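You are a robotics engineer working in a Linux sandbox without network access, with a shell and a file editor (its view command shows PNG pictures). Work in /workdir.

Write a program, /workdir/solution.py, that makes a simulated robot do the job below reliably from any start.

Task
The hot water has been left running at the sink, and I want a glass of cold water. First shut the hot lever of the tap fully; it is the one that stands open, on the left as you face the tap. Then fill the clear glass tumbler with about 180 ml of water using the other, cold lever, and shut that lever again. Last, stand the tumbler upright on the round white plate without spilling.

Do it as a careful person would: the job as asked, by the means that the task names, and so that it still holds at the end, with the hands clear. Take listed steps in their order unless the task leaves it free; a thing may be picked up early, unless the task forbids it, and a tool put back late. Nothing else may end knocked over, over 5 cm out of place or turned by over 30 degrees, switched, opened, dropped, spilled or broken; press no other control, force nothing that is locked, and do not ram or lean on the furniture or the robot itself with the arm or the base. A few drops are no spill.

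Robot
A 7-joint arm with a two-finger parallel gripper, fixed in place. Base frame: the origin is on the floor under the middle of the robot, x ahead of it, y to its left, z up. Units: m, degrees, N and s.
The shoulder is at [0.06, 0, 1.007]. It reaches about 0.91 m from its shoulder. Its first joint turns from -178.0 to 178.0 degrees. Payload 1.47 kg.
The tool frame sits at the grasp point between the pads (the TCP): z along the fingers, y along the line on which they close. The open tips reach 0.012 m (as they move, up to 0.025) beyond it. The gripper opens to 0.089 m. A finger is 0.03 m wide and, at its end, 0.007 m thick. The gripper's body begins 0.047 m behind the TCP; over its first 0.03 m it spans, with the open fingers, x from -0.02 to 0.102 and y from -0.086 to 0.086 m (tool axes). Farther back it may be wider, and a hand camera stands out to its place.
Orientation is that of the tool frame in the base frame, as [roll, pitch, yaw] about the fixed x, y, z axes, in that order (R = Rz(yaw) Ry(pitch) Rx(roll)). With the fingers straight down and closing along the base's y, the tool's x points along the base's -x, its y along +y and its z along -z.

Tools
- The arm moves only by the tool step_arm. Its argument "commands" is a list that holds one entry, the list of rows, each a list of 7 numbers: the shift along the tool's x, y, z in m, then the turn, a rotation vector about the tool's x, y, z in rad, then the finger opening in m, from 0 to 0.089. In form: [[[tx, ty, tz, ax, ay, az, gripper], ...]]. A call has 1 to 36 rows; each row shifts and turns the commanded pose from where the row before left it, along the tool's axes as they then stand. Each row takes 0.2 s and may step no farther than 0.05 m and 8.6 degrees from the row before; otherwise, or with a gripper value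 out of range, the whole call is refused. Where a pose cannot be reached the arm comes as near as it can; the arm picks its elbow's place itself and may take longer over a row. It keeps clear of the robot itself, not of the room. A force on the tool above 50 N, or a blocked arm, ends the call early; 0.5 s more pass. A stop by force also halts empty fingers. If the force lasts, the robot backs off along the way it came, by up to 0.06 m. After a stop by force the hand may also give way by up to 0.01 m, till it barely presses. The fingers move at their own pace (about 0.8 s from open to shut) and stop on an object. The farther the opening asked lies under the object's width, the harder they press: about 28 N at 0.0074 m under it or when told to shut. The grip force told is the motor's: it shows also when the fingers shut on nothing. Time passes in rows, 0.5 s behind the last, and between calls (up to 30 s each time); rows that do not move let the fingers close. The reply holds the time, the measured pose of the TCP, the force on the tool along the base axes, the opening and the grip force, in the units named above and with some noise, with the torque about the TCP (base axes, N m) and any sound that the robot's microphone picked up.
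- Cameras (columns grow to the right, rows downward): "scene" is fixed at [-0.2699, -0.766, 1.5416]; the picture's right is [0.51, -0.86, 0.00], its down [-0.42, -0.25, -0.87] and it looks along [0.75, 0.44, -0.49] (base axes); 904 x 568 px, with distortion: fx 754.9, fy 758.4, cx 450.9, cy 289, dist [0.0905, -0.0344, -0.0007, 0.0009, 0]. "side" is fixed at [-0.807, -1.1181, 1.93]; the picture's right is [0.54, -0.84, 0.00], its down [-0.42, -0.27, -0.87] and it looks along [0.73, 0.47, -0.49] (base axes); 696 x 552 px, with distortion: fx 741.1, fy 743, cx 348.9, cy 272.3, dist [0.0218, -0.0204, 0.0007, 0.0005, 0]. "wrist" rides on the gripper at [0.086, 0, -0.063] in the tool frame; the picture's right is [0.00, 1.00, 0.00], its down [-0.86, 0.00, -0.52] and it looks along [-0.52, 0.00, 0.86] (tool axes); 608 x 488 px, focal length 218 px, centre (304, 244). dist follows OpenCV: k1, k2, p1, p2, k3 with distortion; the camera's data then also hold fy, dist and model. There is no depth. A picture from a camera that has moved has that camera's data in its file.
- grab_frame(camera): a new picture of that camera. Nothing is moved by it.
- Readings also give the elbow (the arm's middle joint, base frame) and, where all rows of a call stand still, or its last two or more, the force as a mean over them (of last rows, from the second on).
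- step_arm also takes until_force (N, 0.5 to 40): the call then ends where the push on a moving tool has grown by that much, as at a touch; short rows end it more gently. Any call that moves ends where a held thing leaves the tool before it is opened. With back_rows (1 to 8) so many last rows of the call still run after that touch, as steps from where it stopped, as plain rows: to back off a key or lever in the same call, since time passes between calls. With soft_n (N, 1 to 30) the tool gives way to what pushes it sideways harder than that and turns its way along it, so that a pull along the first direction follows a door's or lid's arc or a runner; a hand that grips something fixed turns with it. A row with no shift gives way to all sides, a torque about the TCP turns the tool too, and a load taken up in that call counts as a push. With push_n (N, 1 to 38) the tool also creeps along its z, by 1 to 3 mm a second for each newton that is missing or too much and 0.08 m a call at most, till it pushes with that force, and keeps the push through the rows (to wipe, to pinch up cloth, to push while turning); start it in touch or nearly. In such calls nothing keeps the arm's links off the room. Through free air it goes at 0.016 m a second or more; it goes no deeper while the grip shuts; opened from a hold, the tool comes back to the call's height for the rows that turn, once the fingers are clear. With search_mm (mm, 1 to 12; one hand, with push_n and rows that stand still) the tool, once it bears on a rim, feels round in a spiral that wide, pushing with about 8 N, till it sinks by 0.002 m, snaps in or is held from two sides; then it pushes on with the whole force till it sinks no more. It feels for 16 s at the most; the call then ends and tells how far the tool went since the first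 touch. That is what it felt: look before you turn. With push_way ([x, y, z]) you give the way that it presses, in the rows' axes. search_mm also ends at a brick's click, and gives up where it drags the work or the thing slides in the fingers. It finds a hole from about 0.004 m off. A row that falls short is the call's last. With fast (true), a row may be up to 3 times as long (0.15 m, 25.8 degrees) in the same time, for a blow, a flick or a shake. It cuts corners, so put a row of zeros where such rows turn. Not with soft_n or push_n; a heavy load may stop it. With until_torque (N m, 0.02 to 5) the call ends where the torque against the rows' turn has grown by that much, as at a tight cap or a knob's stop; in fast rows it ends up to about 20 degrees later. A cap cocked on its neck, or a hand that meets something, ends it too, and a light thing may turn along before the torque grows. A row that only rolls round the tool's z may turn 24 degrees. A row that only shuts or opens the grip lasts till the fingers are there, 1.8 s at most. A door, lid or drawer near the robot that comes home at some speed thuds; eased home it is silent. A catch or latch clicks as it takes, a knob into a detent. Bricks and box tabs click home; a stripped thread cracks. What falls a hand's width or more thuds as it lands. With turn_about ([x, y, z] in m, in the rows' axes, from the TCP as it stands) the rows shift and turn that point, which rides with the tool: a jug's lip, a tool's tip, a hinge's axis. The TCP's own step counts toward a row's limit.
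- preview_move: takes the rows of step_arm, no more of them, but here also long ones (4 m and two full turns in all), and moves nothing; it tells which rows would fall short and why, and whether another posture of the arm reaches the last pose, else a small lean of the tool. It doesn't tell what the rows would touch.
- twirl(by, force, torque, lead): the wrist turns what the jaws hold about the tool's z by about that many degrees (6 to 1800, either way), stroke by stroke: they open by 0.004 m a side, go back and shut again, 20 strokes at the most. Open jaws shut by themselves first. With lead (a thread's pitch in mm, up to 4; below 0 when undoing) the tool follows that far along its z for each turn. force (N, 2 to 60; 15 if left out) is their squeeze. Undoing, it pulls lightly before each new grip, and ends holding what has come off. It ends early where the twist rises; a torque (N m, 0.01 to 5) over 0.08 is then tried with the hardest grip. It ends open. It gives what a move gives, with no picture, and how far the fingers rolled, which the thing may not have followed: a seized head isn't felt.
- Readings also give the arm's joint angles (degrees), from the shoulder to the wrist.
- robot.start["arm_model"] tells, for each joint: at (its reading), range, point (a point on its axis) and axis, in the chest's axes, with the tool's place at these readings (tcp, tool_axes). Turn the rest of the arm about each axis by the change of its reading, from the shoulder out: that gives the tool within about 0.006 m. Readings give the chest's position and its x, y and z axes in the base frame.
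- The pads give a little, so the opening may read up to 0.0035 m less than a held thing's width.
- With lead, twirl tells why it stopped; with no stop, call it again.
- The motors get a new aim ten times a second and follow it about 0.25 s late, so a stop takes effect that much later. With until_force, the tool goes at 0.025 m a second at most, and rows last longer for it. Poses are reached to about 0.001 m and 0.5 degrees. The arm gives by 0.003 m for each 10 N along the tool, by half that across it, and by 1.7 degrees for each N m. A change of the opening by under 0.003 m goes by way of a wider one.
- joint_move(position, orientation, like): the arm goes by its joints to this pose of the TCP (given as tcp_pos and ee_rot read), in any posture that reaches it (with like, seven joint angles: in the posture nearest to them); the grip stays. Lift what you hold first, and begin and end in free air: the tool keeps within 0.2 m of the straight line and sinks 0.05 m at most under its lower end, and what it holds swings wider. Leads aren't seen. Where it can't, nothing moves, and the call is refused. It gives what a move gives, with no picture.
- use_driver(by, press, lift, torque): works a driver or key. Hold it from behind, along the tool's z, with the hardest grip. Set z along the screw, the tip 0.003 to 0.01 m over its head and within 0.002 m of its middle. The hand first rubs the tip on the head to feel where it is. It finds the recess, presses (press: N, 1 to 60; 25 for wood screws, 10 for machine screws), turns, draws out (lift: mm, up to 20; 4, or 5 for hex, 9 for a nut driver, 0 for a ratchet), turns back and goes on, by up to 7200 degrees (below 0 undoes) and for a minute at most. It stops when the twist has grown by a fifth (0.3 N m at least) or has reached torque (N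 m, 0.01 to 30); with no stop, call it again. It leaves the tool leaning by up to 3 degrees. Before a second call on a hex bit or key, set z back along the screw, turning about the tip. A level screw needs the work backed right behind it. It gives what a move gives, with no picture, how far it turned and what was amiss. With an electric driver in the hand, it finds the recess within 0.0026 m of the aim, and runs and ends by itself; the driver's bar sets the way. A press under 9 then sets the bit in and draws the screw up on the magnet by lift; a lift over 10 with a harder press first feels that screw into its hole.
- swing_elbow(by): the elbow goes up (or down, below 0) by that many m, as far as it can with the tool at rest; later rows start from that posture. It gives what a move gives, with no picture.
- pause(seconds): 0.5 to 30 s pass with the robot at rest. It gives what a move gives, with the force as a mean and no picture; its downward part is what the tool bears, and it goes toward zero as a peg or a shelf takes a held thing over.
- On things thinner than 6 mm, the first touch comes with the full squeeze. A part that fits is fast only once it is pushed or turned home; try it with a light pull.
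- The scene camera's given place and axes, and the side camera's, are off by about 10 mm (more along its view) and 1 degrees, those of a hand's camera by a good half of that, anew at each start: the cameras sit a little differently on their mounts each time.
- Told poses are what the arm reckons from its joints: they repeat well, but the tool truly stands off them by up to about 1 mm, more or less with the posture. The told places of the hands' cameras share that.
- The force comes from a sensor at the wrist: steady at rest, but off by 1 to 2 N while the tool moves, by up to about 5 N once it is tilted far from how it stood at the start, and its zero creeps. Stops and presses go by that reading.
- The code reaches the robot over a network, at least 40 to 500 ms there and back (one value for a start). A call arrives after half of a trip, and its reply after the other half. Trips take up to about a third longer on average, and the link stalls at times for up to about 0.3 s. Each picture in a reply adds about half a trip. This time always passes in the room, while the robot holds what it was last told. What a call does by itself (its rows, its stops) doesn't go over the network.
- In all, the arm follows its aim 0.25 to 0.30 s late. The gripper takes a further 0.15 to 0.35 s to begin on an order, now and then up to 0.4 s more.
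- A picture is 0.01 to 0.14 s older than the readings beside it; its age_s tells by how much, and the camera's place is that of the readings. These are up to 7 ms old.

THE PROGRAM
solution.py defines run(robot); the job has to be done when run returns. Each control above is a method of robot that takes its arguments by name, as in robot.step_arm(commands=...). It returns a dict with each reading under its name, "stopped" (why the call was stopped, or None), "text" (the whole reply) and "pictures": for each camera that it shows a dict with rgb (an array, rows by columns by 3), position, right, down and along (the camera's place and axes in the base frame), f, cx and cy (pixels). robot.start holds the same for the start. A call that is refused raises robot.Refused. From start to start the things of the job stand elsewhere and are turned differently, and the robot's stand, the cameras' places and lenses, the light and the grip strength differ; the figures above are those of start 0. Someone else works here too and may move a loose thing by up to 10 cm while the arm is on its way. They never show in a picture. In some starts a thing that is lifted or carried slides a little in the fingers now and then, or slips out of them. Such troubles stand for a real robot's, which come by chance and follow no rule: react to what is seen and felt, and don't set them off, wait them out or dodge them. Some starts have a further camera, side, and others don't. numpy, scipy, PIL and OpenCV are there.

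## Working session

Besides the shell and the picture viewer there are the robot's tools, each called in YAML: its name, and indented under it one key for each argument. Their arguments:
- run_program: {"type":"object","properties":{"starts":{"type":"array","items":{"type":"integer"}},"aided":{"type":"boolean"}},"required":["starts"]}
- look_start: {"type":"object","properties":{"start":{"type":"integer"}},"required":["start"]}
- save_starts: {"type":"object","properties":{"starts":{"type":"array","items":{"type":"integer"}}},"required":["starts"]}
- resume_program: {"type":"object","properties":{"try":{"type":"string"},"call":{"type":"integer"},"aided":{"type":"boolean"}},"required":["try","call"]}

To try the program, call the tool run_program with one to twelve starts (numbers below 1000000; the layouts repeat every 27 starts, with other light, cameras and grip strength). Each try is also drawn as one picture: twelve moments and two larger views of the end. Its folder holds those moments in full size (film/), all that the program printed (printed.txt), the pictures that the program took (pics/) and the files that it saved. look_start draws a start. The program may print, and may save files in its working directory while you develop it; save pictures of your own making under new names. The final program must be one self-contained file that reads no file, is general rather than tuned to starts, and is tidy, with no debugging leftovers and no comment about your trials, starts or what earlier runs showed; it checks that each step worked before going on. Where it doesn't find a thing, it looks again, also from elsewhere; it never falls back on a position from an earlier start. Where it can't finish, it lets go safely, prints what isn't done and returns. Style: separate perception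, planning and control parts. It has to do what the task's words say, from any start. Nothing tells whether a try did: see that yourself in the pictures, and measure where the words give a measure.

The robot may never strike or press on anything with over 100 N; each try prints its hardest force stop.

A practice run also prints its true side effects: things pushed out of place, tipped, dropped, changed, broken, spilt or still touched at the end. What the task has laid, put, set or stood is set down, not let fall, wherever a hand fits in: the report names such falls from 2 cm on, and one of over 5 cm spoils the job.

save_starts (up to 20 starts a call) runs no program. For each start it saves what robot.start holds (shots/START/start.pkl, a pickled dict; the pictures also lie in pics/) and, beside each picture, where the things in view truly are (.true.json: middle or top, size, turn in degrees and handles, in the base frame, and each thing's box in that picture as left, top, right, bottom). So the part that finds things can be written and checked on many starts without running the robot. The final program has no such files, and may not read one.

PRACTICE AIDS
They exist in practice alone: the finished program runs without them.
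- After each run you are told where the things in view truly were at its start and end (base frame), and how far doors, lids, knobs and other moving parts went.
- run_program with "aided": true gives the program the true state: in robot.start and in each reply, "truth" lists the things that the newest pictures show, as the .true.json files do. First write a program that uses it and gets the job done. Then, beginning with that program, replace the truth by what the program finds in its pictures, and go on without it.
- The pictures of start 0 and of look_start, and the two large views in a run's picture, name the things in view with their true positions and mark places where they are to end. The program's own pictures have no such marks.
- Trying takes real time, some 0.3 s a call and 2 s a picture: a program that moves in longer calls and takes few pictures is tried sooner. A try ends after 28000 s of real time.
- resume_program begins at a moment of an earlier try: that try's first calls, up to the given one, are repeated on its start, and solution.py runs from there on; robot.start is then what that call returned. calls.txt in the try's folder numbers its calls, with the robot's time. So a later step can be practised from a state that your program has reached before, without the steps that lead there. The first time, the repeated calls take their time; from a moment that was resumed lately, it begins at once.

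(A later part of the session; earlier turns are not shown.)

```bash
cd /workdir && cat src/2_planning.py src/3_arm.py
```

```text
# ======================================================================================
# Planning
# ======================================================================================

GRASP_HEIGHT = 0.069        # of the TCP over the glass's foot
GRASP_PITCH = 20.0          # degrees that the fingers point under the level on the glass
GRASP_SHORT = 0.003         # the TCP stays this far short of the glass's axis
CARRY_LIFT = 0.012          # of the glass's foot over what lies under it
WANTED_CLEARANCE = 0.04
FREE_HEIGHT = 1.16          # of the TCP, from where on the hand passes well over the glass
JUMP_COST = 0.7             # what a change of posture has to gain over a straight move
SAME_POSTURE, LONGEST_HOP = 6.0, 70.0           # degrees in any joint

# Places for the hand: the TCP in the tap's frame, its heading and its pitch.
BEFORE_TAP = {HOT: ((-0.41, 0.20, 1.24), 5, 50), COLD: ((-0.40, -0.18, 1.24), 0, 50)}
BESIDE_TAP = {HOT: ((-0.26, 0.26, 1.14), -22, 28), COLD: ((-0.25, -0.23, 1.13), 15, 28)}
OVER_COUNTER = (-0.41, 0.34, 1.18), 35, 40
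# The hand goes to the tap and leaves it through these gates, well clear of the spout.
GATES = {HOT: ((-0.31, 0.24, 1.16), 10, 75), COLD: BEFORE_TAP[COLD]}

# The robot's column and the mast behind it: their tops, from the shoulder, and their radii.
STAND = ((0, 0, 0, 0.10), (-0.165, 0.19, 0.55, 0.03))
# Balls round the arm: the joint that one is measured from, its offset along the forearm,
# a joint and its offset along that one's axis, and its radius.
ARM_BALLS = [(3, 0, 3, 0, 0.075), (3, 0, 3, -0.075, 0.058),
             (5, -0.25, 3, 0, 0.06), (5, -0.25, 3, -0.075, 0.058), (5, -0.17, 3, 0, 0.055),
             (5, -0.085, 5, -0.055, 0.042), (5, 0, 5, -0.055, 0.047), (5, 0, 5, 0.025, 0.05)]
# Balls round the hand: x, y, z in the tool frame and radius.
HAND_BALLS = np.array([
    [0, 0, -0.075, 0.035], [0, 0.045, -0.07, 0.028], [0, -0.045, -0.07, 0.028],
    [0, 0, -0.12, 0.05], [0, 0, -0.17, 0.045], [0, 0, -0.22, 0.045], [0, 0, -0.26, 0.045],
    [0.094, 0, -0.077, 0.027], [-0.04, 0, -0.097, 0.028]])


class Kinematics:
    """The arm's forward and inverse kinematics, for many postures at once."""

    def __init__(self, start):
        model = start["arm_model"]
        chest = np.array(start["chest position"])
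        self.at, self.limits = np.array(model["at"]), np.array(model["range"])
        self.points = np.array(model["point"]) + chest
        self.axes = unit(np.array(model["axis"]))
        axes = Rotation.from_matrix(np.array(model["tool_axes"]).T).as_matrix()
        self.tool = pose_of(np.array(model["tcp"]) + chest, axes)
        self.shoulder = self.points[1]

    def forward(self, joints):
        """The tool's poses, and each joint's point and axis."""
        chain = np.tile(np.eye(4), (len(joints), 1, 1))
        link = chain.copy()
        points, axes = [], []
        for point, axis, angle in zip(self.points, self.axes, np.radians(joints - self.at).T):
            points.append(chain[:, :3, :3] @ point + chain[:, :3, 3])
            axes.append(chain[:, :3, :3] @ axis)
            link[:, :3, :3] = turn(angle[:, None] * axis)
            link[:, :3, 3] = point - link[:, :3, :3] @ point
            chain = chain @ link
        return chain @ self.tool, np.stack(points, 1), np.stack(axes, 1)

    def inverse(self, targets, joints, rounds):
        """Least joint motion towards the targets, as the arm does it; also the misses."""
        lever = 0.3
        for _ in range(rounds):
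            tools, points, axes = self.forward(joints)
            twist = targets[:, :3, :3] @ tools[:, :3, :3].transpose(0, 2, 1)
            error = np.hstack([targets[:, :3, 3] - tools[:, :3, 3],
                               lever * Rotation.from_matrix(twist).as_rotvec()])
            columns = np.concatenate([np.cross(axes, tools[:, None, :3, 3] - points),
                                      lever * axes], 2)
            square = columns.transpose(0, 2, 1) @ columns + 1e-4 * np.eye(6)
            step = np.degrees(columns @ np.linalg.solve(square, error[..., None]))[..., 0]
            step *= 20 / np.maximum(np.abs(step).max(1, keepdims=True), 20)
            joints = np.clip(joints + step, *self.limits.T)
        return joints, np.linalg.norm(error, axis=1)

    def balls(self, joints):
        """Centres and radii of balls that cover the elbow, the forearm and the hand."""
        tools, points, axes = self.forward(joints)
        arm = [points[:, joint] + along * axes[:, 4] + aside * axes[:, hinge]
               for joint, along, hinge, aside, _ in ARM_BALLS]
        hand = np.einsum("nij,kj->nki", tools[:, :3, :3], HAND_BALLS[:, :3]) + tools[:, None, :3, 3]
        radii = np.r_[[ball[-1] for ball in ARM_BALLS], HAND_BALLS[:, 3]]
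        return np.concatenate([np.stack(arm, 1), hand], 1), radii

    def seeds(self, target):
        """Postures to start the search from: several elbows, each with several wrists."""
        x, y = target[:2, 3] - self.shoulder[:2]
        bearing = np.degrees(np.arctan2(y, x))
        return np.array([[bearing + swing, lean, -swing, 115, roll, pitch, -roll]
                         for swing, lean in ((-70, 25), (-35, 15), (0, 15), (35, 15), (70, 25),
                                             (0, -35))
                         for roll, pitch in ((0, -30), (0, 30), (80, 30), (-80, 30))], float)


def distance_to_room(room, points, mind_glass):
    """How far points are from the counter, the wall, the cupboards, the tap and the glass."""
    local = room.local(points)
    x, y, z = np.moveaxis(local, -1, 0)

    def outside(*overshoots):
        return np.linalg.norm(np.maximum(np.stack(overshoots), 0), axis=0)

    spout = spout_line(room.swivel)
    outlet = spout[-1]
    distances = [
        outside(z - DECK, np.minimum(COUNTER_FRONT - x, COUNTER_CORNER - y)),
        WALL - x,
        outside(1.38 - z, WALL - 0.33 - x),                     # the wall cupboards
        outside(0.73 - y, x + 0.2, -0.4 - x, z - 1.25),         # what stands in the far corner
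        np.linalg.norm(local[..., None, :] - spout, axis=-1).min(-1) - SPOUT_RADIUS,
        outside(np.hypot(x - outlet[0], y - outlet[1]), z - outlet[2])]      # the stream
    if mind_glass and room.glass is not None:
        offset = points - room.glass
        distances.append(outside(np.linalg.norm(offset[..., :2], axis=-1) - GLASS_RADIUS,
                                 offset[..., 2] - GLASS_HEIGHT))
    return np.min(distances, axis=0)


def distance_to_stand(offsets):
    """How far points, given from the shoulder, are from the robot's own upright parts."""
    distances = []
    for *top, radius in STAND:
        from_top = offsets - top
        from_top[..., 2] = np.maximum(from_top[..., 2], 0)
        distances.append(np.linalg.norm(from_top, axis=-1) - radius)
    return np.min(distances, axis=0)


@dataclass
class Route:
    """Tool poses to go through. With a posture, the arm jumps to the first by its joints."""
    choice: object
    poses: list
    cost: float
    posture: np.ndarray = None


def shortfall(values, wanted):
    return np.maximum(1 - values / wanted, 0) ** 2


def best_first(routes):
    return sorted((route for route in routes if np.isfinite(route.cost)), key=lambda r: r.cost)


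class Planner:
    """Plays moves through on the arm's model and picks those with the most room.

    Options map each choice to a list of poses. Routes come best first.
    """

    def __init__(self, kinematics, room):
        self.kinematics, self.room = kinematics, room

    def straight_routes(self, joints, options, mind_glass):
        """The workable routes that go on from the arm's posture as it is."""
        postures = np.tile(joints, (len(options), 1))
        here = self.kinematics.forward(postures[:1])[0][0]
        costs = self._path_cost([[here, *poses] for poses in options.values()],
                                np.arange(len(options)), postures, mind_glass)
        return best_first(Route(*option, cost) for option, cost in zip(options.items(), costs))

    def jump_routes(self, joints, options, mind_glass):
        """The workable routes that begin in whichever posture suits them."""
        paths, entries = list(options.values()), list(options.items())
        seeds = [np.vstack([joints, self.kinematics.seeds(path[0])]) for path in paths]
        owner = np.repeat(np.arange(len(paths)), len(seeds[0]))
        firsts = np.array([path[0] for path in paths])[owner]
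        postures, miss = self.kinematics.inverse(firsts, np.vstack(seeds), 30)
        costs = np.where(miss < 0.001, self._jump_cost(joints, postures), np.inf)
        owner, postures, costs = (values[np.isfinite(costs)] for values in (owner, postures, costs))
        if not len(owner):
            return []
        costs = costs + self._path_cost(paths, owner, postures, mind_glass)
        return best_first(Route(*entries[index], cost, posture)
                          for index, cost, posture in zip(owner, costs, postures))

    def hops(self, joints, route):
        """A route's jump as poses with postures, so near each other that the arm keeps its way."""
        count = int(np.ceil(np.abs(route.posture - joints).max() / LONGEST_HOP))
        postures = np.linspace(joints, route.posture, count + 1)[1:]
        return zip([*self.kinematics.forward(postures)[0][:-1], route.poses[0]], postures)

    def _jump_cost(self, joints, postures):
        track = np.linspace(joints, postures, 25)
        places = np.array([self.kinematics.forward(step)[0][:, :3, 3] for step in track[1:]])
        grazes = distance_to_room(self.room, places, True).min(0) < 0.09
        change = np.abs(postures - joints).max(1)
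        cost = JUMP_COST + self._track_cost(track, True) + change / 300
        return np.where(grazes | (change < 2 * SAME_POSTURE), np.inf, cost)

    def _path_cost(self, paths, owner, postures, mind_glass):
        track, worst = [postures], np.zeros(len(owner))
        for leg in range(1, len(paths[0])):
            spans = np.array([gap(path[leg - 1], path[leg]) for path in paths])
            count = int(np.ceil((spans / [0.025, 5.0]).max())) or 1
            shares = np.arange(1, count + 1) / count
            steps = np.array([blend(path[leg - 1], path[leg], shares) for path in paths])
            for targets in steps[owner].transpose(1, 0, 2, 3):
                joints, miss = self.kinematics.inverse(targets, track[-1], 4)
                track.append(joints)
                worst = np.maximum(worst, miss)
        track = np.array(track)
        jerks = np.abs(np.diff(track, axis=0, prepend=track[:1])).max((0, 2))
        travel = np.abs(np.diff(track, axis=0)).max(2).sum(0)
        wrist_bent_back = track[-1, :, 5] < 0
        cost = (self._track_cost(track, mind_glass) + (jerks / 20) ** 2 + travel / 400
                + 3 * wrist_bent_back)
        return np.where(worst > 0.002, np.inf, cost)

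    def _track_cost(self, track, mind_glass):
        """The cost of coming near the room, the robot's own stand or the joints' ends,
        and of dropping the elbow. What is too near at the outset must not get much nearer."""
        kinematics = self.kinematics
        clearances, elbow = [], np.inf
        for joints in track:
            centres, radii = kinematics.balls(joints)
            offsets = centres - kinematics.shoulder
            clearances.append(np.minimum(distance_to_room(self.room, centres, mind_glass),
                                         distance_to_stand(offsets)) - radii)
            elbow = np.minimum(elbow, offsets[:, 0, 2])
        least = np.min(clearances, axis=0)
        low, high = kinematics.limits.T
        margin = np.minimum(track - low, high - track).min(0)
        cost = (3 * shortfall(least, WANTED_CLEARANCE).sum(1) + shortfall(margin, 20).sum(1)
                + 2 * shortfall(elbow, 0.2))
        return np.where((least < np.minimum(0.003, clearances[0] - 0.005)).any(1), np.inf, cost)


def aimed(room, position, heading, pitch):
    """A tool pose with the camera on top; heading 0 faces the wall, pitch points down."""
    heading, pitch = np.radians([heading, pitch])
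    ahead = np.array([np.cos(heading), np.sin(heading), 0.0])
    z = np.cos(pitch) * ahead - np.sin(pitch) * UP
    x = np.sin(pitch) * ahead + np.cos(pitch) * UP
    return pose_of(position, room.tap[:3, :3] @ np.stack([x, np.cross(z, x), z], 1))


def bearing(room, origin, target):
    """The heading from one point to another."""
    x, y, _ = room.local(target) - room.local(origin)
    return np.degrees(np.arctan2(y, x))


def place_pose(room, place, ahead=0.0, swing=0.0):
    (x, y, z), heading, pitch = place
    return aimed(room, apply(room.tap, (x + ahead, y, z)), heading + swing, pitch)


def free_pose(room, tool):
    """A pose near the tool's, and well clear of everything: a gate, or straight over it."""
    x, y, z = room.local(tool[:3, 3])
    if x > -0.33 and abs(y) < 0.3 and z < FREE_HEIGHT:
        return place_pose(room, GATES[HOT if y > 0 else COLD])
    return shifted(tool, max(FREE_HEIGHT - z, 0) * UP)


def lookout_options(room, place):
    """The way to a place to look from, and back out."""
    options = {}
    for nudge in product((-0.02, 0.0, 0.02), (-8, 0, 8)):
        pose = place_pose(room, place, *nudge)
        options[nudge] = [free_pose(room, pose), pose, free_pose(room, pose)]
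    return options


def lever_pose(room, side, angle, heading, pitch):
    """The tool on a lever's handle, with the pads lying flat against the rod."""
    handle = apply(room.tap, lever_point(side, angle, LEVER_HANDLE))
    rod = unit(handle - apply(room.tap, lever_point(side, angle, 0.0)))
    _, y, z = aimed(room, handle, -side * heading, pitch)[:3, :3].T
    y = unit(y - (y @ rod) * rod)
    z = unit(z - (z @ y) * y)
    return pose_of(handle, np.stack([np.cross(y, z), y, z], 1))


def lever_stroke(room, side, start, end, style, count):
    """Poses along a lever's arc. The style gives the hand's heading, its pitch at the
    upright lever, and how far it tilts along with the lever as that opens."""
    heading, pitch, tilt = style
    rate = tilt / max(start, end, 20.0)
    return [lever_pose(room, side, angle, heading, pitch - rate * max(angle, 0))
            for angle in np.linspace(start, end, count)]


def lever_standoffs(room, side, pose):
    """The way in to a lever: through the gate, wide of the spout, then close up."""
    wide = shifted(backed(pose, 0.13), side * 0.045 * room.tap[:3, 1] + 0.02 * UP)
    return place_pose(room, GATES[side]), wide, backed(pose, 0.052)


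def lever_options(room, side, start, end):
    options = {}
    for style in product((10, 20, 30), (34, 42), (12, 0, -10)):
        stroke = lever_stroke(room, side, start, end, style, 5)
        options[style] = [*lever_standoffs(room, side, stroke[0]), *stroke,
                          *lever_standoffs(room, side, stroke[-1])[::-1]]
    return options


def glass_pose(room, foot, heading):
    """The tool as it holds a glass whose foot is at that point."""
    pose = aimed(room, foot + GRASP_HEIGHT * UP, heading, GRASP_PITCH)
    return shifted(pose, -GRASP_SHORT * level_ahead(pose))


def held_foot(tool):
    """Where the foot of a well held glass is."""
    return tool[:3, 3] + GRASP_SHORT * level_ahead(tool) - GRASP_HEIGHT * UP


def glass_standoffs(pose):
    """A far and a near pose before a glass; from the far one the fingers pass over it."""
    near = shifted(pose, -0.062 * level_ahead(pose))
    return shifted(near, -0.02 * level_ahead(pose) + 0.075 * UP), near


def lifted(pose):
    return shifted(pose, CARRY_LIFT * UP)


def can_stand(room, feet):
    """Whether a glass stands firmly at these places, and leaves the plate alone."""
    x, y, _ = np.moveaxis(room.local(feet), -1, 0)
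    beside_basins = (y > BASINS[0][3] + GLASS_RADIUS) | (y < BASINS[1][2] - GLASS_RADIUS)
    return (beside_basins & (x > COUNTER_FRONT + GLASS_RADIUS) & (x < WALL - 0.1)
            & (room.from_plate(feet) > GLASS_RADIUS + 0.02))


def parking_spot(room):
    """Where the glass stood at first, or the nearest place to that which is well free."""
    feet = counter_grid(room, 0.01, room.home)
    around = 0.04 * circle(1.0, 0.0, 8).points
    feet = feet[can_stand(room, feet[:, None] + around).all(1)]
    if not len(feet):
        raise Trouble("there is no room for the glass on the counter")
    return feet[np.argmin(np.linalg.norm(feet - room.home, axis=1))]


def stream_options(room, shoulder):
    """The glass just short of the stream, then under it with the camera clear of the spout."""
    foot = room.ground(room.outlet())
    options = {}
    for swing in (-15, 0, 15, 30):
        pose = lifted(glass_pose(room, foot, bearing(room, shoulder, foot) + swing))
        options[swing] = [shifted(pose, -short * level_ahead(pose)) for short in (0.066, 0.014)]
    return options


def stand_options(room, shoulder, foot):
    """The glass over a point and on it, then the hand's way out."""
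    options = {}
    for swing in (-30, -15, 0, 15, 30, 45, 60):
        pose = glass_pose(room, foot, bearing(room, shoulder, foot) + swing)
        options[swing] = [lifted(pose), pose, *glass_standoffs(pose)[::-1]]
    return options


def parking_options(room, shoulder):
    return stand_options(room, shoulder, parking_spot(room))


def plate_options(room, shoulder):
    return stand_options(room, shoulder, room.ground(room.plate))


def pick_options(room, shoulder, onward):
    """Ways to take the glass, each followed by each of the onward ways."""
    options = {}
    for swing in (-45, -30, -15, 0, 15, 30, 45, 60):
        heading = bearing(room, shoulder, room.glass) + swing
        pose = glass_pose(room, room.glass, heading)
        far, near = glass_standoffs(pose)
        high = shifted(far, (FREE_HEIGHT - far[2, 3]) * UP)
        for choice, way in onward.items():
            options[heading, choice] = [high, far, near, pose, lifted(pose), *way]
    return options


def carry_poses(room, tool, goal, higher):
    """The straight way with the glass: low, so that it cannot fall far, but over the plate's rim.

    higher allows for a glass that hangs low in the fingers.
    """
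    count = int(np.ceil(max(np.linalg.norm((goal - tool)[:2, 3]) / 0.008, gap(tool, goal)[1] / 3)))
    poses = blend(tool, goal, np.linspace(0, 1, count + 1))
    rim = np.interp(room.from_plate(poses[:, :3, 3]) - GLASS_RADIUS, (0.01, 0.035),
                    (PLATE_RIM_HEIGHT, 0))
    poses[:, 2, 3] = WORKTOP + rim + CARRY_LIFT + GRASP_HEIGHT + higher
    return poses


# ======================================================================================
# Control: the arm
# ======================================================================================

ROW_TIME, MOST_ROWS = 0.2, 36
OPEN, ROUND_LEVER, ON_GLASS, SHUT = 0.089, 0.04, 0.06, 0.0      # the fingers' openings


def glide(start, targets, speed):
    """Poses, one for each row, that ease from each target to the next."""
    poses = []
    for target in targets:
        shift, angle = gap(start, target)
        if shift > 0.0003 or angle > 0.1:
            count = int(np.ceil(1.5 * max(shift / speed, angle / (200 * speed)) / ROW_TIME))
            shares = np.arange(1, count + 1) / count
            poses.extend(blend(start, target, shares ** 2 * (3 - 2 * shares)))
            start = target
    return poses


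class Arm:
    """Moves the tool, keeping track of the commanded pose that each row builds on."""

    def __init__(self, robot):
        self.robot, self.reading = robot, robot.start
        self.command = self.measured()
        self.opening = OPEN

    def measured(self):
        rotation = Rotation.from_euler("xyz", self.reading["ee_rot"], degrees=True)
        return pose_of(self.reading["tcp_pos"], rotation.as_matrix())

    def joints(self):
        return np.array(self.reading["joint angles"], float)

    def width(self):
        return self.reading["gripper_width"]

    def follow(self, poses, **guards):
        """One row for each pose. Tells whether the arm went through without a stop."""
        for first in range(0, len(poses), MOST_ROWS):
            rows, last = [], self.command
            for pose in poses[first:first + MOST_ROWS]:
                step, last = np.linalg.inv(last) @ pose, pose
                twist = Rotation.from_matrix(step[:3, :3]).as_rotvec()
                rows.append([*step[:3, 3].tolist(), *twist.tolist(), self.opening])
            self.reading = self.robot.step_arm(commands=[rows], **guards)
            if self.reading["stopped"]:
                self.command = self.measured()
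                return False
            self.command = last
        return True

    def move(self, *targets, speed=0.2, **guards):
        return self.follow(glide(self.command, targets, speed), **guards)

    def go(self, *targets, speed=0.2):
        """A move through free air."""
        if not self.move(*targets, speed=speed):
            raise Trouble(f"the arm was stopped on its way ({self.reading['stopped']})")

    def jump(self, pose, posture):
        """A move by the joints. Tells whether the robot took it on."""
        orientation = Rotation.from_matrix(pose[:3, :3]).as_euler("xyz", degrees=True)
        try:
            self.reading = self.robot.joint_move(position=pose[:3, 3].tolist(),
                                                 orientation=orientation.tolist(),
                                                 like=posture.tolist())
        except self.robot.Refused:
            return False
        if self.reading["stopped"]:
            self.command = self.measured()
            raise Trouble(f"the arm was stopped on its way ({self.reading['stopped']})")
        self.command = pose
        return True

    def grip(self, opening, **guards):
        self.opening = opening
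        self.follow([self.command] * 2, **guards)

    def rest(self):
        """Lets the tool settle, and takes up any offset that a stop or a yield has left."""
        self.reading = self.robot.pause(seconds=0.5)
        shift, angle = gap(self.command, self.measured())
        if shift > 0.0015 or angle > 0.6:
            self.command = self.measured()
```

```bash
cd /workdir && cat src/4_job.py
```

```text
# ======================================================================================
# Control: the job
# ======================================================================================

WANTED_ML, CLOSE_ENOUGH_ML = 180.0, 6.0
GENTLE_STREAM = 22.0        # degrees of the cold lever
PAST_SHUT = -12.0           # a shutting stroke aims here and ends at the lever's stop
SHUT_WITHIN = 8.0           # degrees, as a lever may look that has been felt at its stop
FIRST_DIP = 3.0             # seconds in the stream, to learn how fast the water comes
DIP_TRANSIT = 0.8           # seconds of water that the way into the stream and out of it gives
ROWS_TO_A_LEG = 12          # the glass is looked at after so many rows of a carry
SLID, MOST_SAG = 0.005, 0.030                   # of the glass, down between the fingers
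LEVEL_WITHIN, CENTRED_WITHIN = 0.0045, 0.025    # of the glass's foot in the plate


class Job:
    """The steps of the job. Each checks its result, and raises Trouble if it cannot get it."""

    def __init__(self, robot):
        self.robot, self.arm = robot, Arm(robot)
        self.kinematics = Kinematics(robot.start)
        self.views = [View(picture, self.arm.measured(), self.arm.width()) if camera == "wrist"
                      else View(picture) for camera, picture in robot.start["pictures"].items()]
        self.mount = np.eye(4)
        self.room = self.planner = None
        self.holding = self.running = False
        self.felt_stop = {HOT: False, COLD: False}
        self.sag = self.volume = self.seconds_in_stream = 0.0

    # ---------------------------------------------------------------- getting about

    def jump(self, route):
        """Goes to a route's first pose by the joints. Tells whether that went as planned."""
        arm = self.arm
        return all(arm.jump(pose, posture) and np.abs(arm.joints() - posture).max() < SAME_POSTURE
                   for pose, posture in self.planner.hops(arm.joints(), route))

    def reach(self, options, mind_glass):
        """Goes to the first pose of the option that suits best. Gives its route, or None.

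        A jump can be refused or end in another posture; then the routes are weighed anew.
        """
        arm, planner = self.arm, self.planner
        for jumps_left in (4, 3, 2, 1, 0):
            joints = arm.joints()
            routes = planner.straight_routes(joints, options, mind_glass)[:1]
            if jumps_left:
                routes += planner.jump_routes(joints, options, mind_glass)[:8]
            for route in best_first(routes):
                if route.posture is None:
                    arm.go(route.poses[0])
                    return route
                if self.jump(route):
                    return route
                if np.abs(arm.joints() - joints).max() > 1:
                    break
            else:
                break
        return None

    def get_clear(self):
        self.arm.go(free_pose(self.room, self.arm.command))

    def travel(self, options, mind_glass=True):
        """Like reach, but it gets clear first, and makes a detour where there is no direct way."""
        self.get_clear()
        for detour in (None, GATES[HOT], OVER_COUNTER, GATES[COLD]):
            if detour is None or self.reach(lookout_options(self.room, detour), True):
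                route = self.reach(options, mind_glass)
                if route:
                    return route
        raise Trouble("the arm finds no way there")

    def look(self):
        self.arm.rest()
        picture = self.robot.grab_frame(camera="wrist")["pictures"]["wrist"]
        view = View(picture, self.arm.measured(), self.arm.width())
        view.remount(self.mount)
        return view

    def look_from(self, place):
        self.arm.go(self.travel(lookout_options(self.room, place)).poses[1])
        return self.look()

    # ---------------------------------------------------------------- finding things

    def search_sink(self, views):
        """The tap's frame, roughly. While it is in doubt the hand turns to look elsewhere."""
        roll = -np.sign(self.arm.joints()[-1]) * np.radians(55)
        axis = self.kinematics.tool[:3, :3].T @ self.kinematics.axes[-1]
        for _ in range(4):
            tap, lead = find_sink(views)
            if lead > 1.12:
                return tap
            self.arm.go(self.arm.command @ pose_of(rotation=turn(roll * axis)))
            views.append(self.look())
        raise Trouble("the sink is nowhere to be seen")

    def calibrate(self, views, reaches):
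        """Fits the tap's frame and the camera's mount. Tells whether the fit is good."""
        views = [view for view in views if view.tool is not None]
        tap, mount, support = fit_sink(views, self.room.tap, self.mount, reaches)
        if support > 0.5:
            self.room.tap, self.mount = tap, mount
        return support > 0.5

    def search(self, find, name):
        """Looks for a loose thing from one place after another."""
        for place in (BEFORE_TAP[HOT], OVER_COUNTER, BESIDE_TAP[HOT], BEFORE_TAP[COLD]):
            found = find(self.look_from(place), self.room)
            if found is not None:
                return found
        raise Trouble(f"{name} is nowhere to be seen standing on the counter")

    def read_lever(self, side):
        for place in (BESIDE_TAP[-side], BEFORE_TAP[-side]):
            angle = find_lever(self.look_from(place), self.room, side)
            if angle is not None:
                return angle
        raise Trouble("the lever cannot be made out")

    def watch_plate(self, view):
        found = find_plate(view, self.room, self.room.plate)
        if found is not None:
            self.room.plate = found

    # ---------------------------------------------------------------- the levers

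    def turn_lever(self, side, end):
        """Takes a lever by its handle, turns it to that angle or to its stop, and lets go."""
        arm, room = self.arm, self.room
        start = room.levers[side]
        route = self.travel(lever_options(room, side, start, end))
        _, wide, near, on_handle = route.poses[:4]
        arm.opening = ROUND_LEVER
        arm.go(wide, near)
        room.levers[side], self.felt_stop[side] = None, False
        if arm.move(on_handle, until_force=6):
            arm.grip(SHUT, soft_n=3)
            arm.command = arm.measured()
            if self.grips_lever():
                along_axis = room.tap[:3, 1]
                aside = (arm.command - on_handle)[:3, 3] @ along_axis * along_axis
                rows = int(abs(end - start) / 4) + 1
                stroke = lever_stroke(room, side, start, end, route.choice, rows + 1)
                arm.follow([shifted(pose, aside) for pose in stroke[1:]], until_force=20)
                self.felt_stop[side] = end < 0 and self.press_home()
            arm.grip(ROUND_LEVER)
        arm.rest()
        arm.go(*lever_standoffs(room, side, arm.command)[::-1])

    def grips_lever(self):
        return ROD_RADII[0] < self.arm.width() < 3 * ROD_RADII[1]

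    def press_home(self):
        """Pushes the held lever until it gives no farther. Tells whether it got there."""
        arm, onward = self.arm, self.room.tap[:3, 0]
        for _ in range(4):
            if not self.grips_lever():
                break
            before = arm.measured()
            arm.move(shifted(arm.command, 0.008 * onward), speed=0.01, until_force=16)
            if (arm.measured() - before)[:3, 3] @ onward < 0.0005:
                return True
        return False

    def set_lever(self, side, end, will_do):
        """Turns a lever until a picture shows it at an angle that will do."""
        levers = self.room.levers
        for turns_left in (3, 2, 1, 0):
            if levers[side] is None:
                levers[side] = self.read_lever(side)
            if will_do(levers[side]):
                return
            if turns_left:
                self.turn_lever(side, end)
        raise Trouble(f"the lever stays at {levers[side]:.0f} degrees")

    def shut_lever(self, side):
        self.set_lever(side, PAST_SHUT, lambda angle: self.felt_stop[side] and angle < SHUT_WITHIN)

    # ---------------------------------------------------------------- the glass

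    def close_in(self, heading):
        """Brings the open fingers round the glass, looking as they come.

        Tells whether that worked; it does not if the glass has been moved meanwhile.
        """
        arm, room = self.arm, self.room
        arm.opening = OPEN
        for stage, leeway in enumerate((0.02, 0.008)):
            arm.go(glass_standoffs(glass_pose(room, room.glass, heading))[stage])
            expected, room.glass = room.glass, find_glass(self.look(), room, room.glass)
            if room.glass is None or np.linalg.norm(room.glass - expected) > leeway:
                return False
        if not arm.move(glass_pose(room, room.glass, heading), until_force=4):
            return False
        glass = find_held_glass(self.look())
        return glass is not None and np.linalg.norm(glass[:3, 3] - room.glass) < 0.008

    def grips_glass(self):
        return self.arm.width() > ON_GLASS + 0.008

    def take_glass(self, onward):
        """Grips the glass from the side and lifts it. Gives the choice among the onward ways."""
        arm, room = self.arm, self.room
        for _ in range(5):
            if room.glass is None:
                room.glass = self.search(find_glass, "the glass")
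            options = pick_options(room, self.kinematics.shoulder, onward)
            heading, choice = self.travel(options, mind_glass=False).choice
            if self.close_in(heading):
                arm.grip(ON_GLASS)
                if self.grips_glass():
                    self.holding = True
                    arm.move(lifted(arm.command), speed=0.04)
                    return choice
            self.withdraw()
        raise Trouble("the glass cannot be gripped")

    def withdraw(self):
        """Opens the fingers and takes them straight up, clear of wherever the glass may be."""
        arm = self.arm
        self.holding = False
        if arm.opening != OPEN:
            arm.grip(OPEN)
        rise = WORKTOP + GLASS_HEIGHT + 0.055 - arm.command[2, 3]
        arm.go(shifted(arm.command, max(rise, 0) * UP), speed=0.08)

    def check_hold(self):
        """Feels and looks how the glass hangs. Gives the view, and the glass's pose if it shows."""
        view = self.look()
        if not self.grips_glass():
            self.room.glass = None
            self.withdraw()
            return view, None
        glass = find_held_glass(view)
        self.sag = MOST_SAG if glass is None else held_foot(view.tool)[2] - glass[2, 3]
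        return view, glass

    def slack(self):
        """How much higher the hand has to be for a glass that has slid."""
        return self.sag if self.sag > SLID else 0.0

    def bring(self, ways):
        """Carries the glass to the first pose of one of the ways, and gives that way.

        It takes the glass first, and anew whenever it has slid or slipped.
        """
        arm, room, shoulder = self.arm, self.room, self.kinematics.shoulder
        choice, bumps = None, 0
        for _ in range(40):
            if not self.holding:
                choice, bumps = self.take_glass(ways(room, shoulder)), 0
            elif choice is None:
                routes = self.planner.straight_routes(arm.joints(), ways(room, shoulder), False)
                choice = routes[0].choice if routes else 0
            view, _ = self.check_hold()
            if not self.holding:
                continue
            self.watch_plate(view)
            if self.slack() and can_stand(room, held_foot(arm.command)):
                self.lower(room.ground(held_foot(arm.command)))
                self.let_go()
                continue
            if bumps > 4:
                raise Trouble("something is in the way of the glass")
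            way = ways(room, shoulder)[choice]
            higher = self.slack() + min(bumps, 2) * CARRY_LIFT
            poses = carry_poses(room, arm.command, way[0], higher)
            if gap(arm.command, poses[0])[0] > 0.002:
                arm.move(poses[0], speed=0.04)
            if gap(poses[0], poses[-1])[0] < 0.005:
                return way
            bumps += not arm.follow(poses[1:ROWS_TO_A_LEG + 1], until_force=2.5)
        raise Trouble("the glass does not get there")

    def lower(self, foot):
        """Lowers the glass onto that point by feel. Gives how much too early it touched."""
        arm = self.arm
        down = shifted(arm.command, foot - held_foot(arm.command))
        if arm.move(shifted(down, -0.01 * UP), speed=0.012, until_force=3):
            raise Trouble("there is nothing under the glass to stand it on")
        return (arm.measured() - down)[2, 3] - self.sag

    def let_go(self):
        """Releases the standing glass and takes the hand back and up."""
        arm = self.arm
        self.room.glass = self.room.ground(held_foot(arm.command))
        arm.grip(OPEN)
        self.holding = False
        arm.rest()
        far, near = glass_standoffs(arm.command)
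        arm.go(near, speed=0.06)
        arm.go(far)

    def see_it_stand(self):
        view = self.look()
        self.watch_plate(view)
        self.room.glass = find_glass(view, self.room, self.room.glass)
        if self.room.glass is None:
            self.room.glass = self.search(find_glass, "the glass")

    def dip(self, ready, under, seconds):
        """Holds the glass in the stream for about that long."""
        arm = self.arm
        ready, under = (shifted(pose, self.slack() * UP) for pose in (ready, under))
        rows = int(np.clip(round((seconds - DIP_TRANSIT) / ROW_TIME), 0, MOST_ROWS - 11))
        self.seconds_in_stream += DIP_TRANSIT + rows * ROW_TIME
        way_in, way_out = glide(arm.command, [under], 0.1), glide(under, [ready], 0.1)
        if not arm.follow(way_in + [under] * rows + way_out):
            arm.go(ready)

    def filled(self):
        return self.volume > WANTED_ML - CLOSE_ENOUGH_ML

    def fill(self):
        """Dips the glass in the stream, reading the level each time, till it holds enough.

        Where the level does not show, it is reckoned from the flow so far.
        """
        way = self.bring(stream_options)
        for _ in range(10):
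            if self.filled():
                return
            if not self.volume and self.seconds_in_stream > 2.5 * FIRST_DIP:
                raise Trouble("no water shows in the glass")
            flow = self.volume / max(self.seconds_in_stream, DIP_TRANSIT)
            missing = WANTED_ML - self.volume
            portion = missing if missing < 60 else missing - 30
            self.dip(*way, portion / flow if flow else FIRST_DIP)
            view, glass = self.check_hold()
            if not self.holding:
                self.volume = self.seconds_in_stream = 0.0
                raise Trouble("the glass has slipped out of the fingers")
            level = None if glass is None else water_volume(view, glass)
            self.volume = level or flow * self.seconds_in_stream
        raise Trouble(f"the glass holds only {self.volume:.0f} ml")

    # ---------------------------------------------------------------- the steps

    def survey(self):
        """Finds the sink, the spout, the levers, the plate and the glass."""
        views = self.views
        self.room = room = Room(self.search_sink(views))
        self.planner = Planner(self.kinematics, room)
        for place in (BEFORE_TAP[HOT], OVER_COUNTER, BEFORE_TAP[COLD]):
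            views.append(self.look_from(place))
            room.tap = find_sink(views)[0]
            if self.calibrate(views, (12, 8, 5, 3)):
                break
        else:
            raise Trouble("the sink does not look as expected")
        for place in (BESIDE_TAP[HOT], BEFORE_TAP[COLD], BESIDE_TAP[COLD]):
            views.append(self.look_from(place))
        swivel = find_swivel(views[-4:], room) if self.calibrate(views, (5, 3, 2)) else None
        if swivel is None:
            raise Trouble("the tap does not look as expected")
        overview, left, _, right = views[-4:]
        room.swivel = swivel
        room.levers = {HOT: find_lever(right, room, HOT), COLD: find_lever(left, room, COLD)}
        room.plate = find_plate(overview, room)
        room.glass = room.home = find_glass(overview, room)

    def shut_hot(self):
        self.shut_lever(HOT)

    def draw_water(self):
        room = self.room
        if room.plate is None:
            room.plate = self.search(find_plate, "the plate")
        if room.home is None:
            room.glass = room.home = self.search(find_glass, "the glass")
        if not self.filled():
            self.running = True
            self.set_lever(COLD, GENTLE_STREAM, lambda angle: abs(angle - GENTLE_STREAM) < 7)
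            self.fill()
        self.turn_off()
        print(f"The glass holds about {self.volume:.0f} ml.")

    def turn_off(self):
        """Frees the hand, and shuts the cold lever if it has been opened."""
        if self.holding:
            self.lower(held_foot(self.bring(parking_options)[1]))
            self.let_go()
            self.see_it_stand()
        if self.running:
            self.shut_lever(COLD)
            self.running = False

    def serve(self):
        room = self.room
        for _ in range(4):
            if abs(self.lower(held_foot(self.bring(plate_options)[1]))) > LEVEL_WITHIN:
                self.bring(parking_options)         # back to where the plate can be seen anew
                continue
            self.let_go()
            self.see_it_stand()
            if room.from_plate(room.glass) + PLATE_RADIUS < CENTRED_WITHIN:
                self.get_clear()
                return
        raise Trouble("the glass does not come to stand in the middle of the plate")

    def make_safe(self):
        """Puts the glass down, turns the water off and takes the hand away, as far as it can."""
        self.attempt(self.turn_off)
        if self.holding:
            print("The glass is still in the hand.")
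        elif self.room:
            self.attempt(self.get_clear)
        if self.running:
            print("The cold water may still be running.")

    def attempt(self, step):
        """Runs a step, and once more if it fails. Tells whether it worked."""
        for _ in range(2):
            try:
                step()
                return True
            except (Trouble, self.robot.Refused) as trouble:
                print(f"Trouble: {trouble}.")
        return False


def run(robot):
    job = Job(robot)
    steps = [("find the things", job.survey),
             ("shut the hot lever", job.shut_hot),
             ("draw the cold water", job.draw_water),
             ("stand the glass on the plate", job.serve)]
    for number, (_, step) in enumerate(steps):
        if not job.attempt(step):
            job.make_safe()
            print("Not done:", "; ".join(name for name, _ in steps[number:]))
            return
    print("Done.")
```

```bash
cd /workdir && cat dev/fake.py dev/wrap.py dev/build.sh dev/lib.py
```

```text
# kinematic stand-in for the robot: checks the program's flow and its planning without pictures
import sys,time; sys.path.insert(0,'/workdir/dev')
import util
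exec(''.join(open(f'/workdir/src/{f}.py').read() for f in ('0_common','1_perception','2_planning','3_arm','4_job')))
np.set_printoptions(precision=3,suppress=True,linewidth=200)
import os; ROUGH=os.environ.get('ROUGH'); RNG=np.random.default_rng(int(ROUGH or 0))
class Fake:
    class Refused(Exception): pass
    def __init__(s,i,move=None,pmove=None):
        s.start=util.load(i); T=util.truth(i); s.room=Room(util.frame_from(T)); s.K=Kinematics(s.start); s.q=np.array(s.start['joint angles'])
        s.room.glass=np.r_[T['tumbler']['centre'][:2],WORKTOP]; s.room.plate=np.r_[T['plate']['top'][:2],WORKTOP]; s.lev={HOT:60.,COLD:0.}
        s.cmd=s.K.forward(s.q[None])[0][0]; s.open=.089; s.w=.089; s.held=None; s.onlever=None; s.t=0; s.vol=0; s.worst={}; s.jumps=0; s.move=move; s.pmove=pmove; s.calls=0; s.pics=0
    def reply(s,stop=None):
        s.calls+=1; s.t+=.3
        return {'tcp_pos':s.cmd[:3,3].copy(),'ee_rot':Rotation.from_matrix(s.cmd[:3,:3]).as_euler('xyz',degrees=True),'joint angles':s.q.copy(),'gripper_width':s.w,'stopped':stop,'time_s':s.t}
    def note(s,k,v):
        if v<s.worst.get(k,(9,))[0]: s.worst[k]=(round(float(v),3),round(s.t))
    def check(s):
        C,R=s.K.balls(s.q[None]); T=s.K.forward(s.q[None])[0][0]
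        s.note('arm',(distance_to_room(s.room,C,False)-R).min())
        f=apply(T,[[x,y*(s.w/2+d),z] for x in (-.015,.015) for y in (1,-1) for d,z in ((.007,.02),(.03,-.035))])
        s.note('fing',np.linalg.norm(s.room.local(f)[:,None]-spout_line(0)[9:],axis=-1).min()-.011)
        s.note('stand',(distance_to_stand(C-s.K.shoulder)-R).min()); s.note('elb',C[0,0,2]-1.007)
        s.note('lim',np.minimum(s.q-s.K.limits[:,0],s.K.limits[:,1]-s.q).min()/100)
    def step_arm(s,commands,until_force=None,soft_n=None):
        rows=commands[0]; assert 1<=len(rows)<=36; s.t+=.5
        for r in rows:
            assert np.linalg.norm(r[:3])<=.05 and np.degrees(np.linalg.norm(r[3:6]))<=8.6,r
            s.t+=max(.2,np.linalg.norm(r[:3])/.025 if until_force else 0); new=s.cmd@pose_of(r[:3],turn(r[3:6])); stop=None
            if s.held is not None:
                foot=apply(new,s.held); g=s.room.ground(foot)
                if foot[2]<g[2]-.0005: new=shifted(new,g-foot); foot=g; stop='force'; assert until_force
                s.room.glass=foot
                if np.linalg.norm((foot-s.room.outlet())[:2])<.038: s.vol+=.2*.75*s.lev[COLD]
            if s.onlever:
                x,_,z=s.room.local(new[:3,3]); a=np.degrees(np.arctan2(-x,z-LEVER_AXIS_HEIGHT))
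                if a<-3: new=s.cmd; stop='force'; assert until_force
                s.lev[s.onlever]=max(a,0)
            q,miss=s.K.inverse(new[None],s.q[None],6); s.note('-jerk',-np.abs(q[0]-s.q).max()/100); s.q=q[0]; s.cmd=new; s.note('-miss',-miss[0]); s.check()
            if r[6]!=s.open:
                s.open=s.w=r[6]; s.held=s.onlever=None; p=new[:3,3]
                for side in (HOT,COLD):
                    if r[6]==0 and np.linalg.norm(apply(s.room.tap,lever_point(side,s.lev[side],LEVER_HANDLE))-p)<.01: s.onlever=side; s.w=.013
                if r[6]==ON_GLASS and np.linalg.norm(held_foot(new)-s.room.glass)<.01: s.held=apply(np.linalg.inv(new),s.room.glass); s.w=.078
            if s.move is not None and np.linalg.norm(new[:3,3]-s.room.glass)<.18: s.room.glass=s.room.glass+s.room.tap[:3,:3]@np.r_[s.move,0]; s.move=None
            if s.pmove is not None and s.held is not None and s.vol>100 and s.lev[COLD]<1: s.room.plate=s.room.plate+s.room.tap[:3,:3]@np.r_[s.pmove,0]; s.pmove=None
            if stop: return s.reply(stop)
        return s.reply()
    def joint_move(s,position,orientation,like):
        if ROUGH and RNG.random()<.25: raise s.Refused()
        if ROUGH: like=s.K.inverse(s.K.forward(np.array([like]))[0],np.array([like])+RNG.normal(0,8,7),20)[0][0]
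        a,b=s.q,np.array(like); s.jumps+=1; s.t+=1+np.abs(b-a).max()/45
        for u in np.linspace(0,1,20): s.q=a+u*(b-a); s.check()
        s.cmd=pose_of(position,Rotation.from_euler('xyz',orientation,degrees=True).as_matrix()); return s.reply()
    def pause(s,seconds): s.t+=seconds+.5; return s.reply()
    def grab_frame(s,camera): s.pics+=1; s.t+=.3; return {'pictures':{'wrist':None}}
class View:
    def __init__(s,p,tool=None,opening=None): s.tool=tool
    def remount(s,m): pass
find_sink=lambda v:(R.room.tap,2); fit_sink=lambda v,t,m,r:(R.room.tap,m,1); find_swivel=lambda v,r:0.; find_lever=lambda v,r,side:R.lev[side]
find_glass=lambda v,r,near=None:R.room.glass.copy(); find_plate=lambda v,r,near=None:R.room.plate.copy(); find_held_glass=lambda v:pose_of(R.room.glass); water_volume=lambda v,g:R.vol
_reach=Job.reach; LOG=[]
def reach(self,o,m):
    r=_reach(self,o,m); LOG.append('NONE' if r is None else ('J' if r.posture is not None else '')+'%.1f'%r.cost); return r
Job.reach=reach
if __name__=='__main__':
    print=lambda *a,_p=print,**k: None if a[0].startswith(('Done','The glass holds')) else _p(*a,**k)
    for a in sys.argv[1:]:
        i,*m=a.split(','); m=[float(x) for x in m]; R=Fake(int(i),m[:2] or None,m[2:] or None); LOG.clear(); t=time.process_time(); run(R)
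        print(a,' '.join(LOG),'| t',round(R.t),'calls',R.calls,'pics',R.pics,'cpu',round(time.process_time()-t),'vol',round(R.vol),R.worst,flush=True)

# ---- development wrapper
import pickle, sys, time, traceback
np.set_printoptions(precision=4, suppress=True, linewidth=200)
_run = run
class _Logged:
    def __init__(s, robot):
        s.r = robot; s.start = robot.start; s.Refused = robot.Refused; s.last = robot.start; s.T = {}
        s.log = [('start', robot.start['pictures'], robot.start.get('truth', []), robot.start, None)]; s.note(robot.start)
    def note(s, r):
        for t in r.get('truth', []): s.T[t['name']] = t
    def __getattr__(s, n):
        def f(**k):
            try: r = getattr(s.r, n)(**k)
            except s.Refused as e: print('   refused', n, e); raise
            s.note(r)
            if n == 'grab_frame':
                fr = sys._getframe(2); names = []
                while fr and len(names) < 2:
                    if fr.f_code.co_name not in ('look_from', '<lambda>', '<listcomp>', '<dictcomp>'): names.append(fr.f_code.co_name)
                    fr = fr.f_back
                tag = f'{len(s.log)}_{names[0]}'; job = sys._getframe(1).f_locals.get('self')
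                s.log.append((tag, r['pictures'], r.get('truth', []), {a: b for a, b in s.last.items() if a != 'pictures'}, job and (job.mount, job.room and dict(vars(job.room)))))
                print(tag, s.last['time_s'], np.round(s.last['joint angles']).astype(int), [(t['name'][:4], t.get('now', t.get('centre')), t.get('tilt')) for t in r.get('truth', []) if t['name'] in ('hot tap', 'cold tap', 'tumbler')])
            elif 'tcp_pos' in r:
                s.last = r
                if r.get('stopped'): print('    stopped', r['time_s'], r['stopped'], r['ft_force'], np.round(r['joint angles']).astype(int))
            return r
        return f
def _spy(owner, name, show):
    get = (lambda: owner[name]) if isinstance(owner, dict) else (lambda: getattr(owner, name))
    inner = get()
    def f(*a, **k):
        r = inner(*a, **k); print('   ', name, show(r, *a)); return r
    if isinstance(owner, dict): owner[name] = f
    else: setattr(owner, name, f)
_G = globals()
_spy(_G, 'find_sink', lambda r, *a: (r[0][:2, 3], round(float(np.degrees(np.arctan2(r[0][1, 0], r[0][0, 0]))), 1), round(float(r[1]), 2)))
_spy(_G, 'fit_sink', lambda r, *a: (r[0][:2, 3], round(float(np.degrees(np.arctan2(r[0][1, 0], r[0][0, 0]))), 2), r[1][:3, 3], round(float(r[2]), 2)))
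for _n in ('find_swivel', 'find_lever', 'find_glass', 'find_plate', 'water_volume'): _spy(_G, _n, lambda r, *a: r)
_spy(Job, 'reach', lambda r, j, *a: r and (r.choice, round(float(r.cost), 2), r.posture is not None))
_spy(Job, 'check_hold', lambda r, j: (round(float(j.sag), 4), j.arm.width(), r[1] is not None and round(float(np.degrees(np.arccos(min(r[1][2, 2], 1)))), 1)))
_spy(Job, 'lower', lambda r, *a: round(float(r), 4))
_spy(Job, 'dip', lambda r, j, a, b, s: round(float(s), 2))
_spy(Job, 'press_home', lambda r, j: (j.room.local(j.arm.measured()[:3, 3]), j.arm.width()))
_spy(Arm, 'jump', lambda r, arm, p, q: (r, np.round(q).astype(int), np.round(arm.joints()).astype(int)))
def run(robot):
    global _L
    _L = L = _Logged(robot); t0 = time.process_time()
    try: _run(L)
    finally:
        print('cpu', time.process_time() - t0, 'time', L.last['time_s']); pickle.dump(L.log, open('log.pkl', 'wb'))
cd /workdir; cat src/0_common.py src/1_perception.py src/2_planning.py src/3_arm.py src/4_job.py "$@" > solution.py; python3 -m pyflakes solution.py 2>/dev/null; python3 -c "import ast;ast.parse(open('solution.py').read())"
import sys; sys.path.insert(0,'/workdir/dev')
from refcal import getlog,RUNS,load,truth,frame_from,mont,pickle,glob
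for f in ('0_common','1_perception','2_planning'): exec(open(f'/workdir/src/{f}.py').read())
np.set_printoptions(precision=4,suppress=True,linewidth=200)
CAL=pickle.load(open('/workdir/dev/refcal.pkl','rb'))
def toolof(r): return pose_of(r['tcp_pos'],Rotation.from_euler('xyz',r['ee_rot'],degrees=True).as_matrix())
def viewof(e,mount=None):
    v=View(e[1]['wrist'],toolof(e[3]),e[3]['gripper_width'])
    if mount is not None: v.remount(mount)
    v.truth={t['name']:t for t in e[2]}; v.tag=e[0]; v.reading=e[3]
    return v
def refmount(d): x=CAL[d]; return pose_of(x[:3],turn(x[3:6]))
def vec(M): return np.r_[M[:3,3]*1000,np.degrees(Rotation.from_matrix(M[:3,:3]).as_rotvec())].round(2)
def run_of(d):
    L=getlog(d); return {e[0]:e for e in L},frame_from({t['name']:t for t in L[0][2]})
def draw(v,pts,scale=2,col=(0,255,0),im=None):
    if im is None: im=cv2.resize(v.lens['rgb'][...,::-1].copy(),None,fx=scale,fy=scale,interpolation=cv2.INTER_CUBIC)
    for p in pts: cv2.circle(im,tuple(np.round((p+.5)*scale-.5).astype(int).tolist()),1,col,-1)
    return im
def plot(series,xr,yr,size=(600,300),title='',dots=False):
    im=np.full((size[1],size[0],3),255,np.uint8); cols=[(0,0,0),(200,0,0),(0,150,0),(0,0,220),(200,0,200),(0,150,200),(150,150,0),(120,120,120)]
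    f=lambda x,y: np.stack([(np.asarray(x)-xr[0])/(xr[1]-xr[0])*size[0],size[1]-(np.asarray(y)-yr[0])/(yr[1]-yr[0])*size[1]],-1).astype(np.int32)
    cv2.polylines(im,[f(xr,[0,0])],False,(200,200,200))
    for i,(x,y) in enumerate(series):
        if dots:
            for p in f(x,y): cv2.circle(im,tuple(p.tolist()),2,cols[i%8],-1)
        else: cv2.polylines(im,[f(x,y)],False,cols[i%8],1,cv2.LINE_AA)
    cv2.putText(im,title,(5,15),0,.5,(0,0,0)); cv2.rectangle(im,(0,0),(size[0]-1,size[1]-1),(0,0,0)); return im
def nominal(tool):
    a=level_ahead(tool); return pose_of(tool[:3,3]+GRASP_SHORT*a-GRASP_HEIGHT*UP)
```

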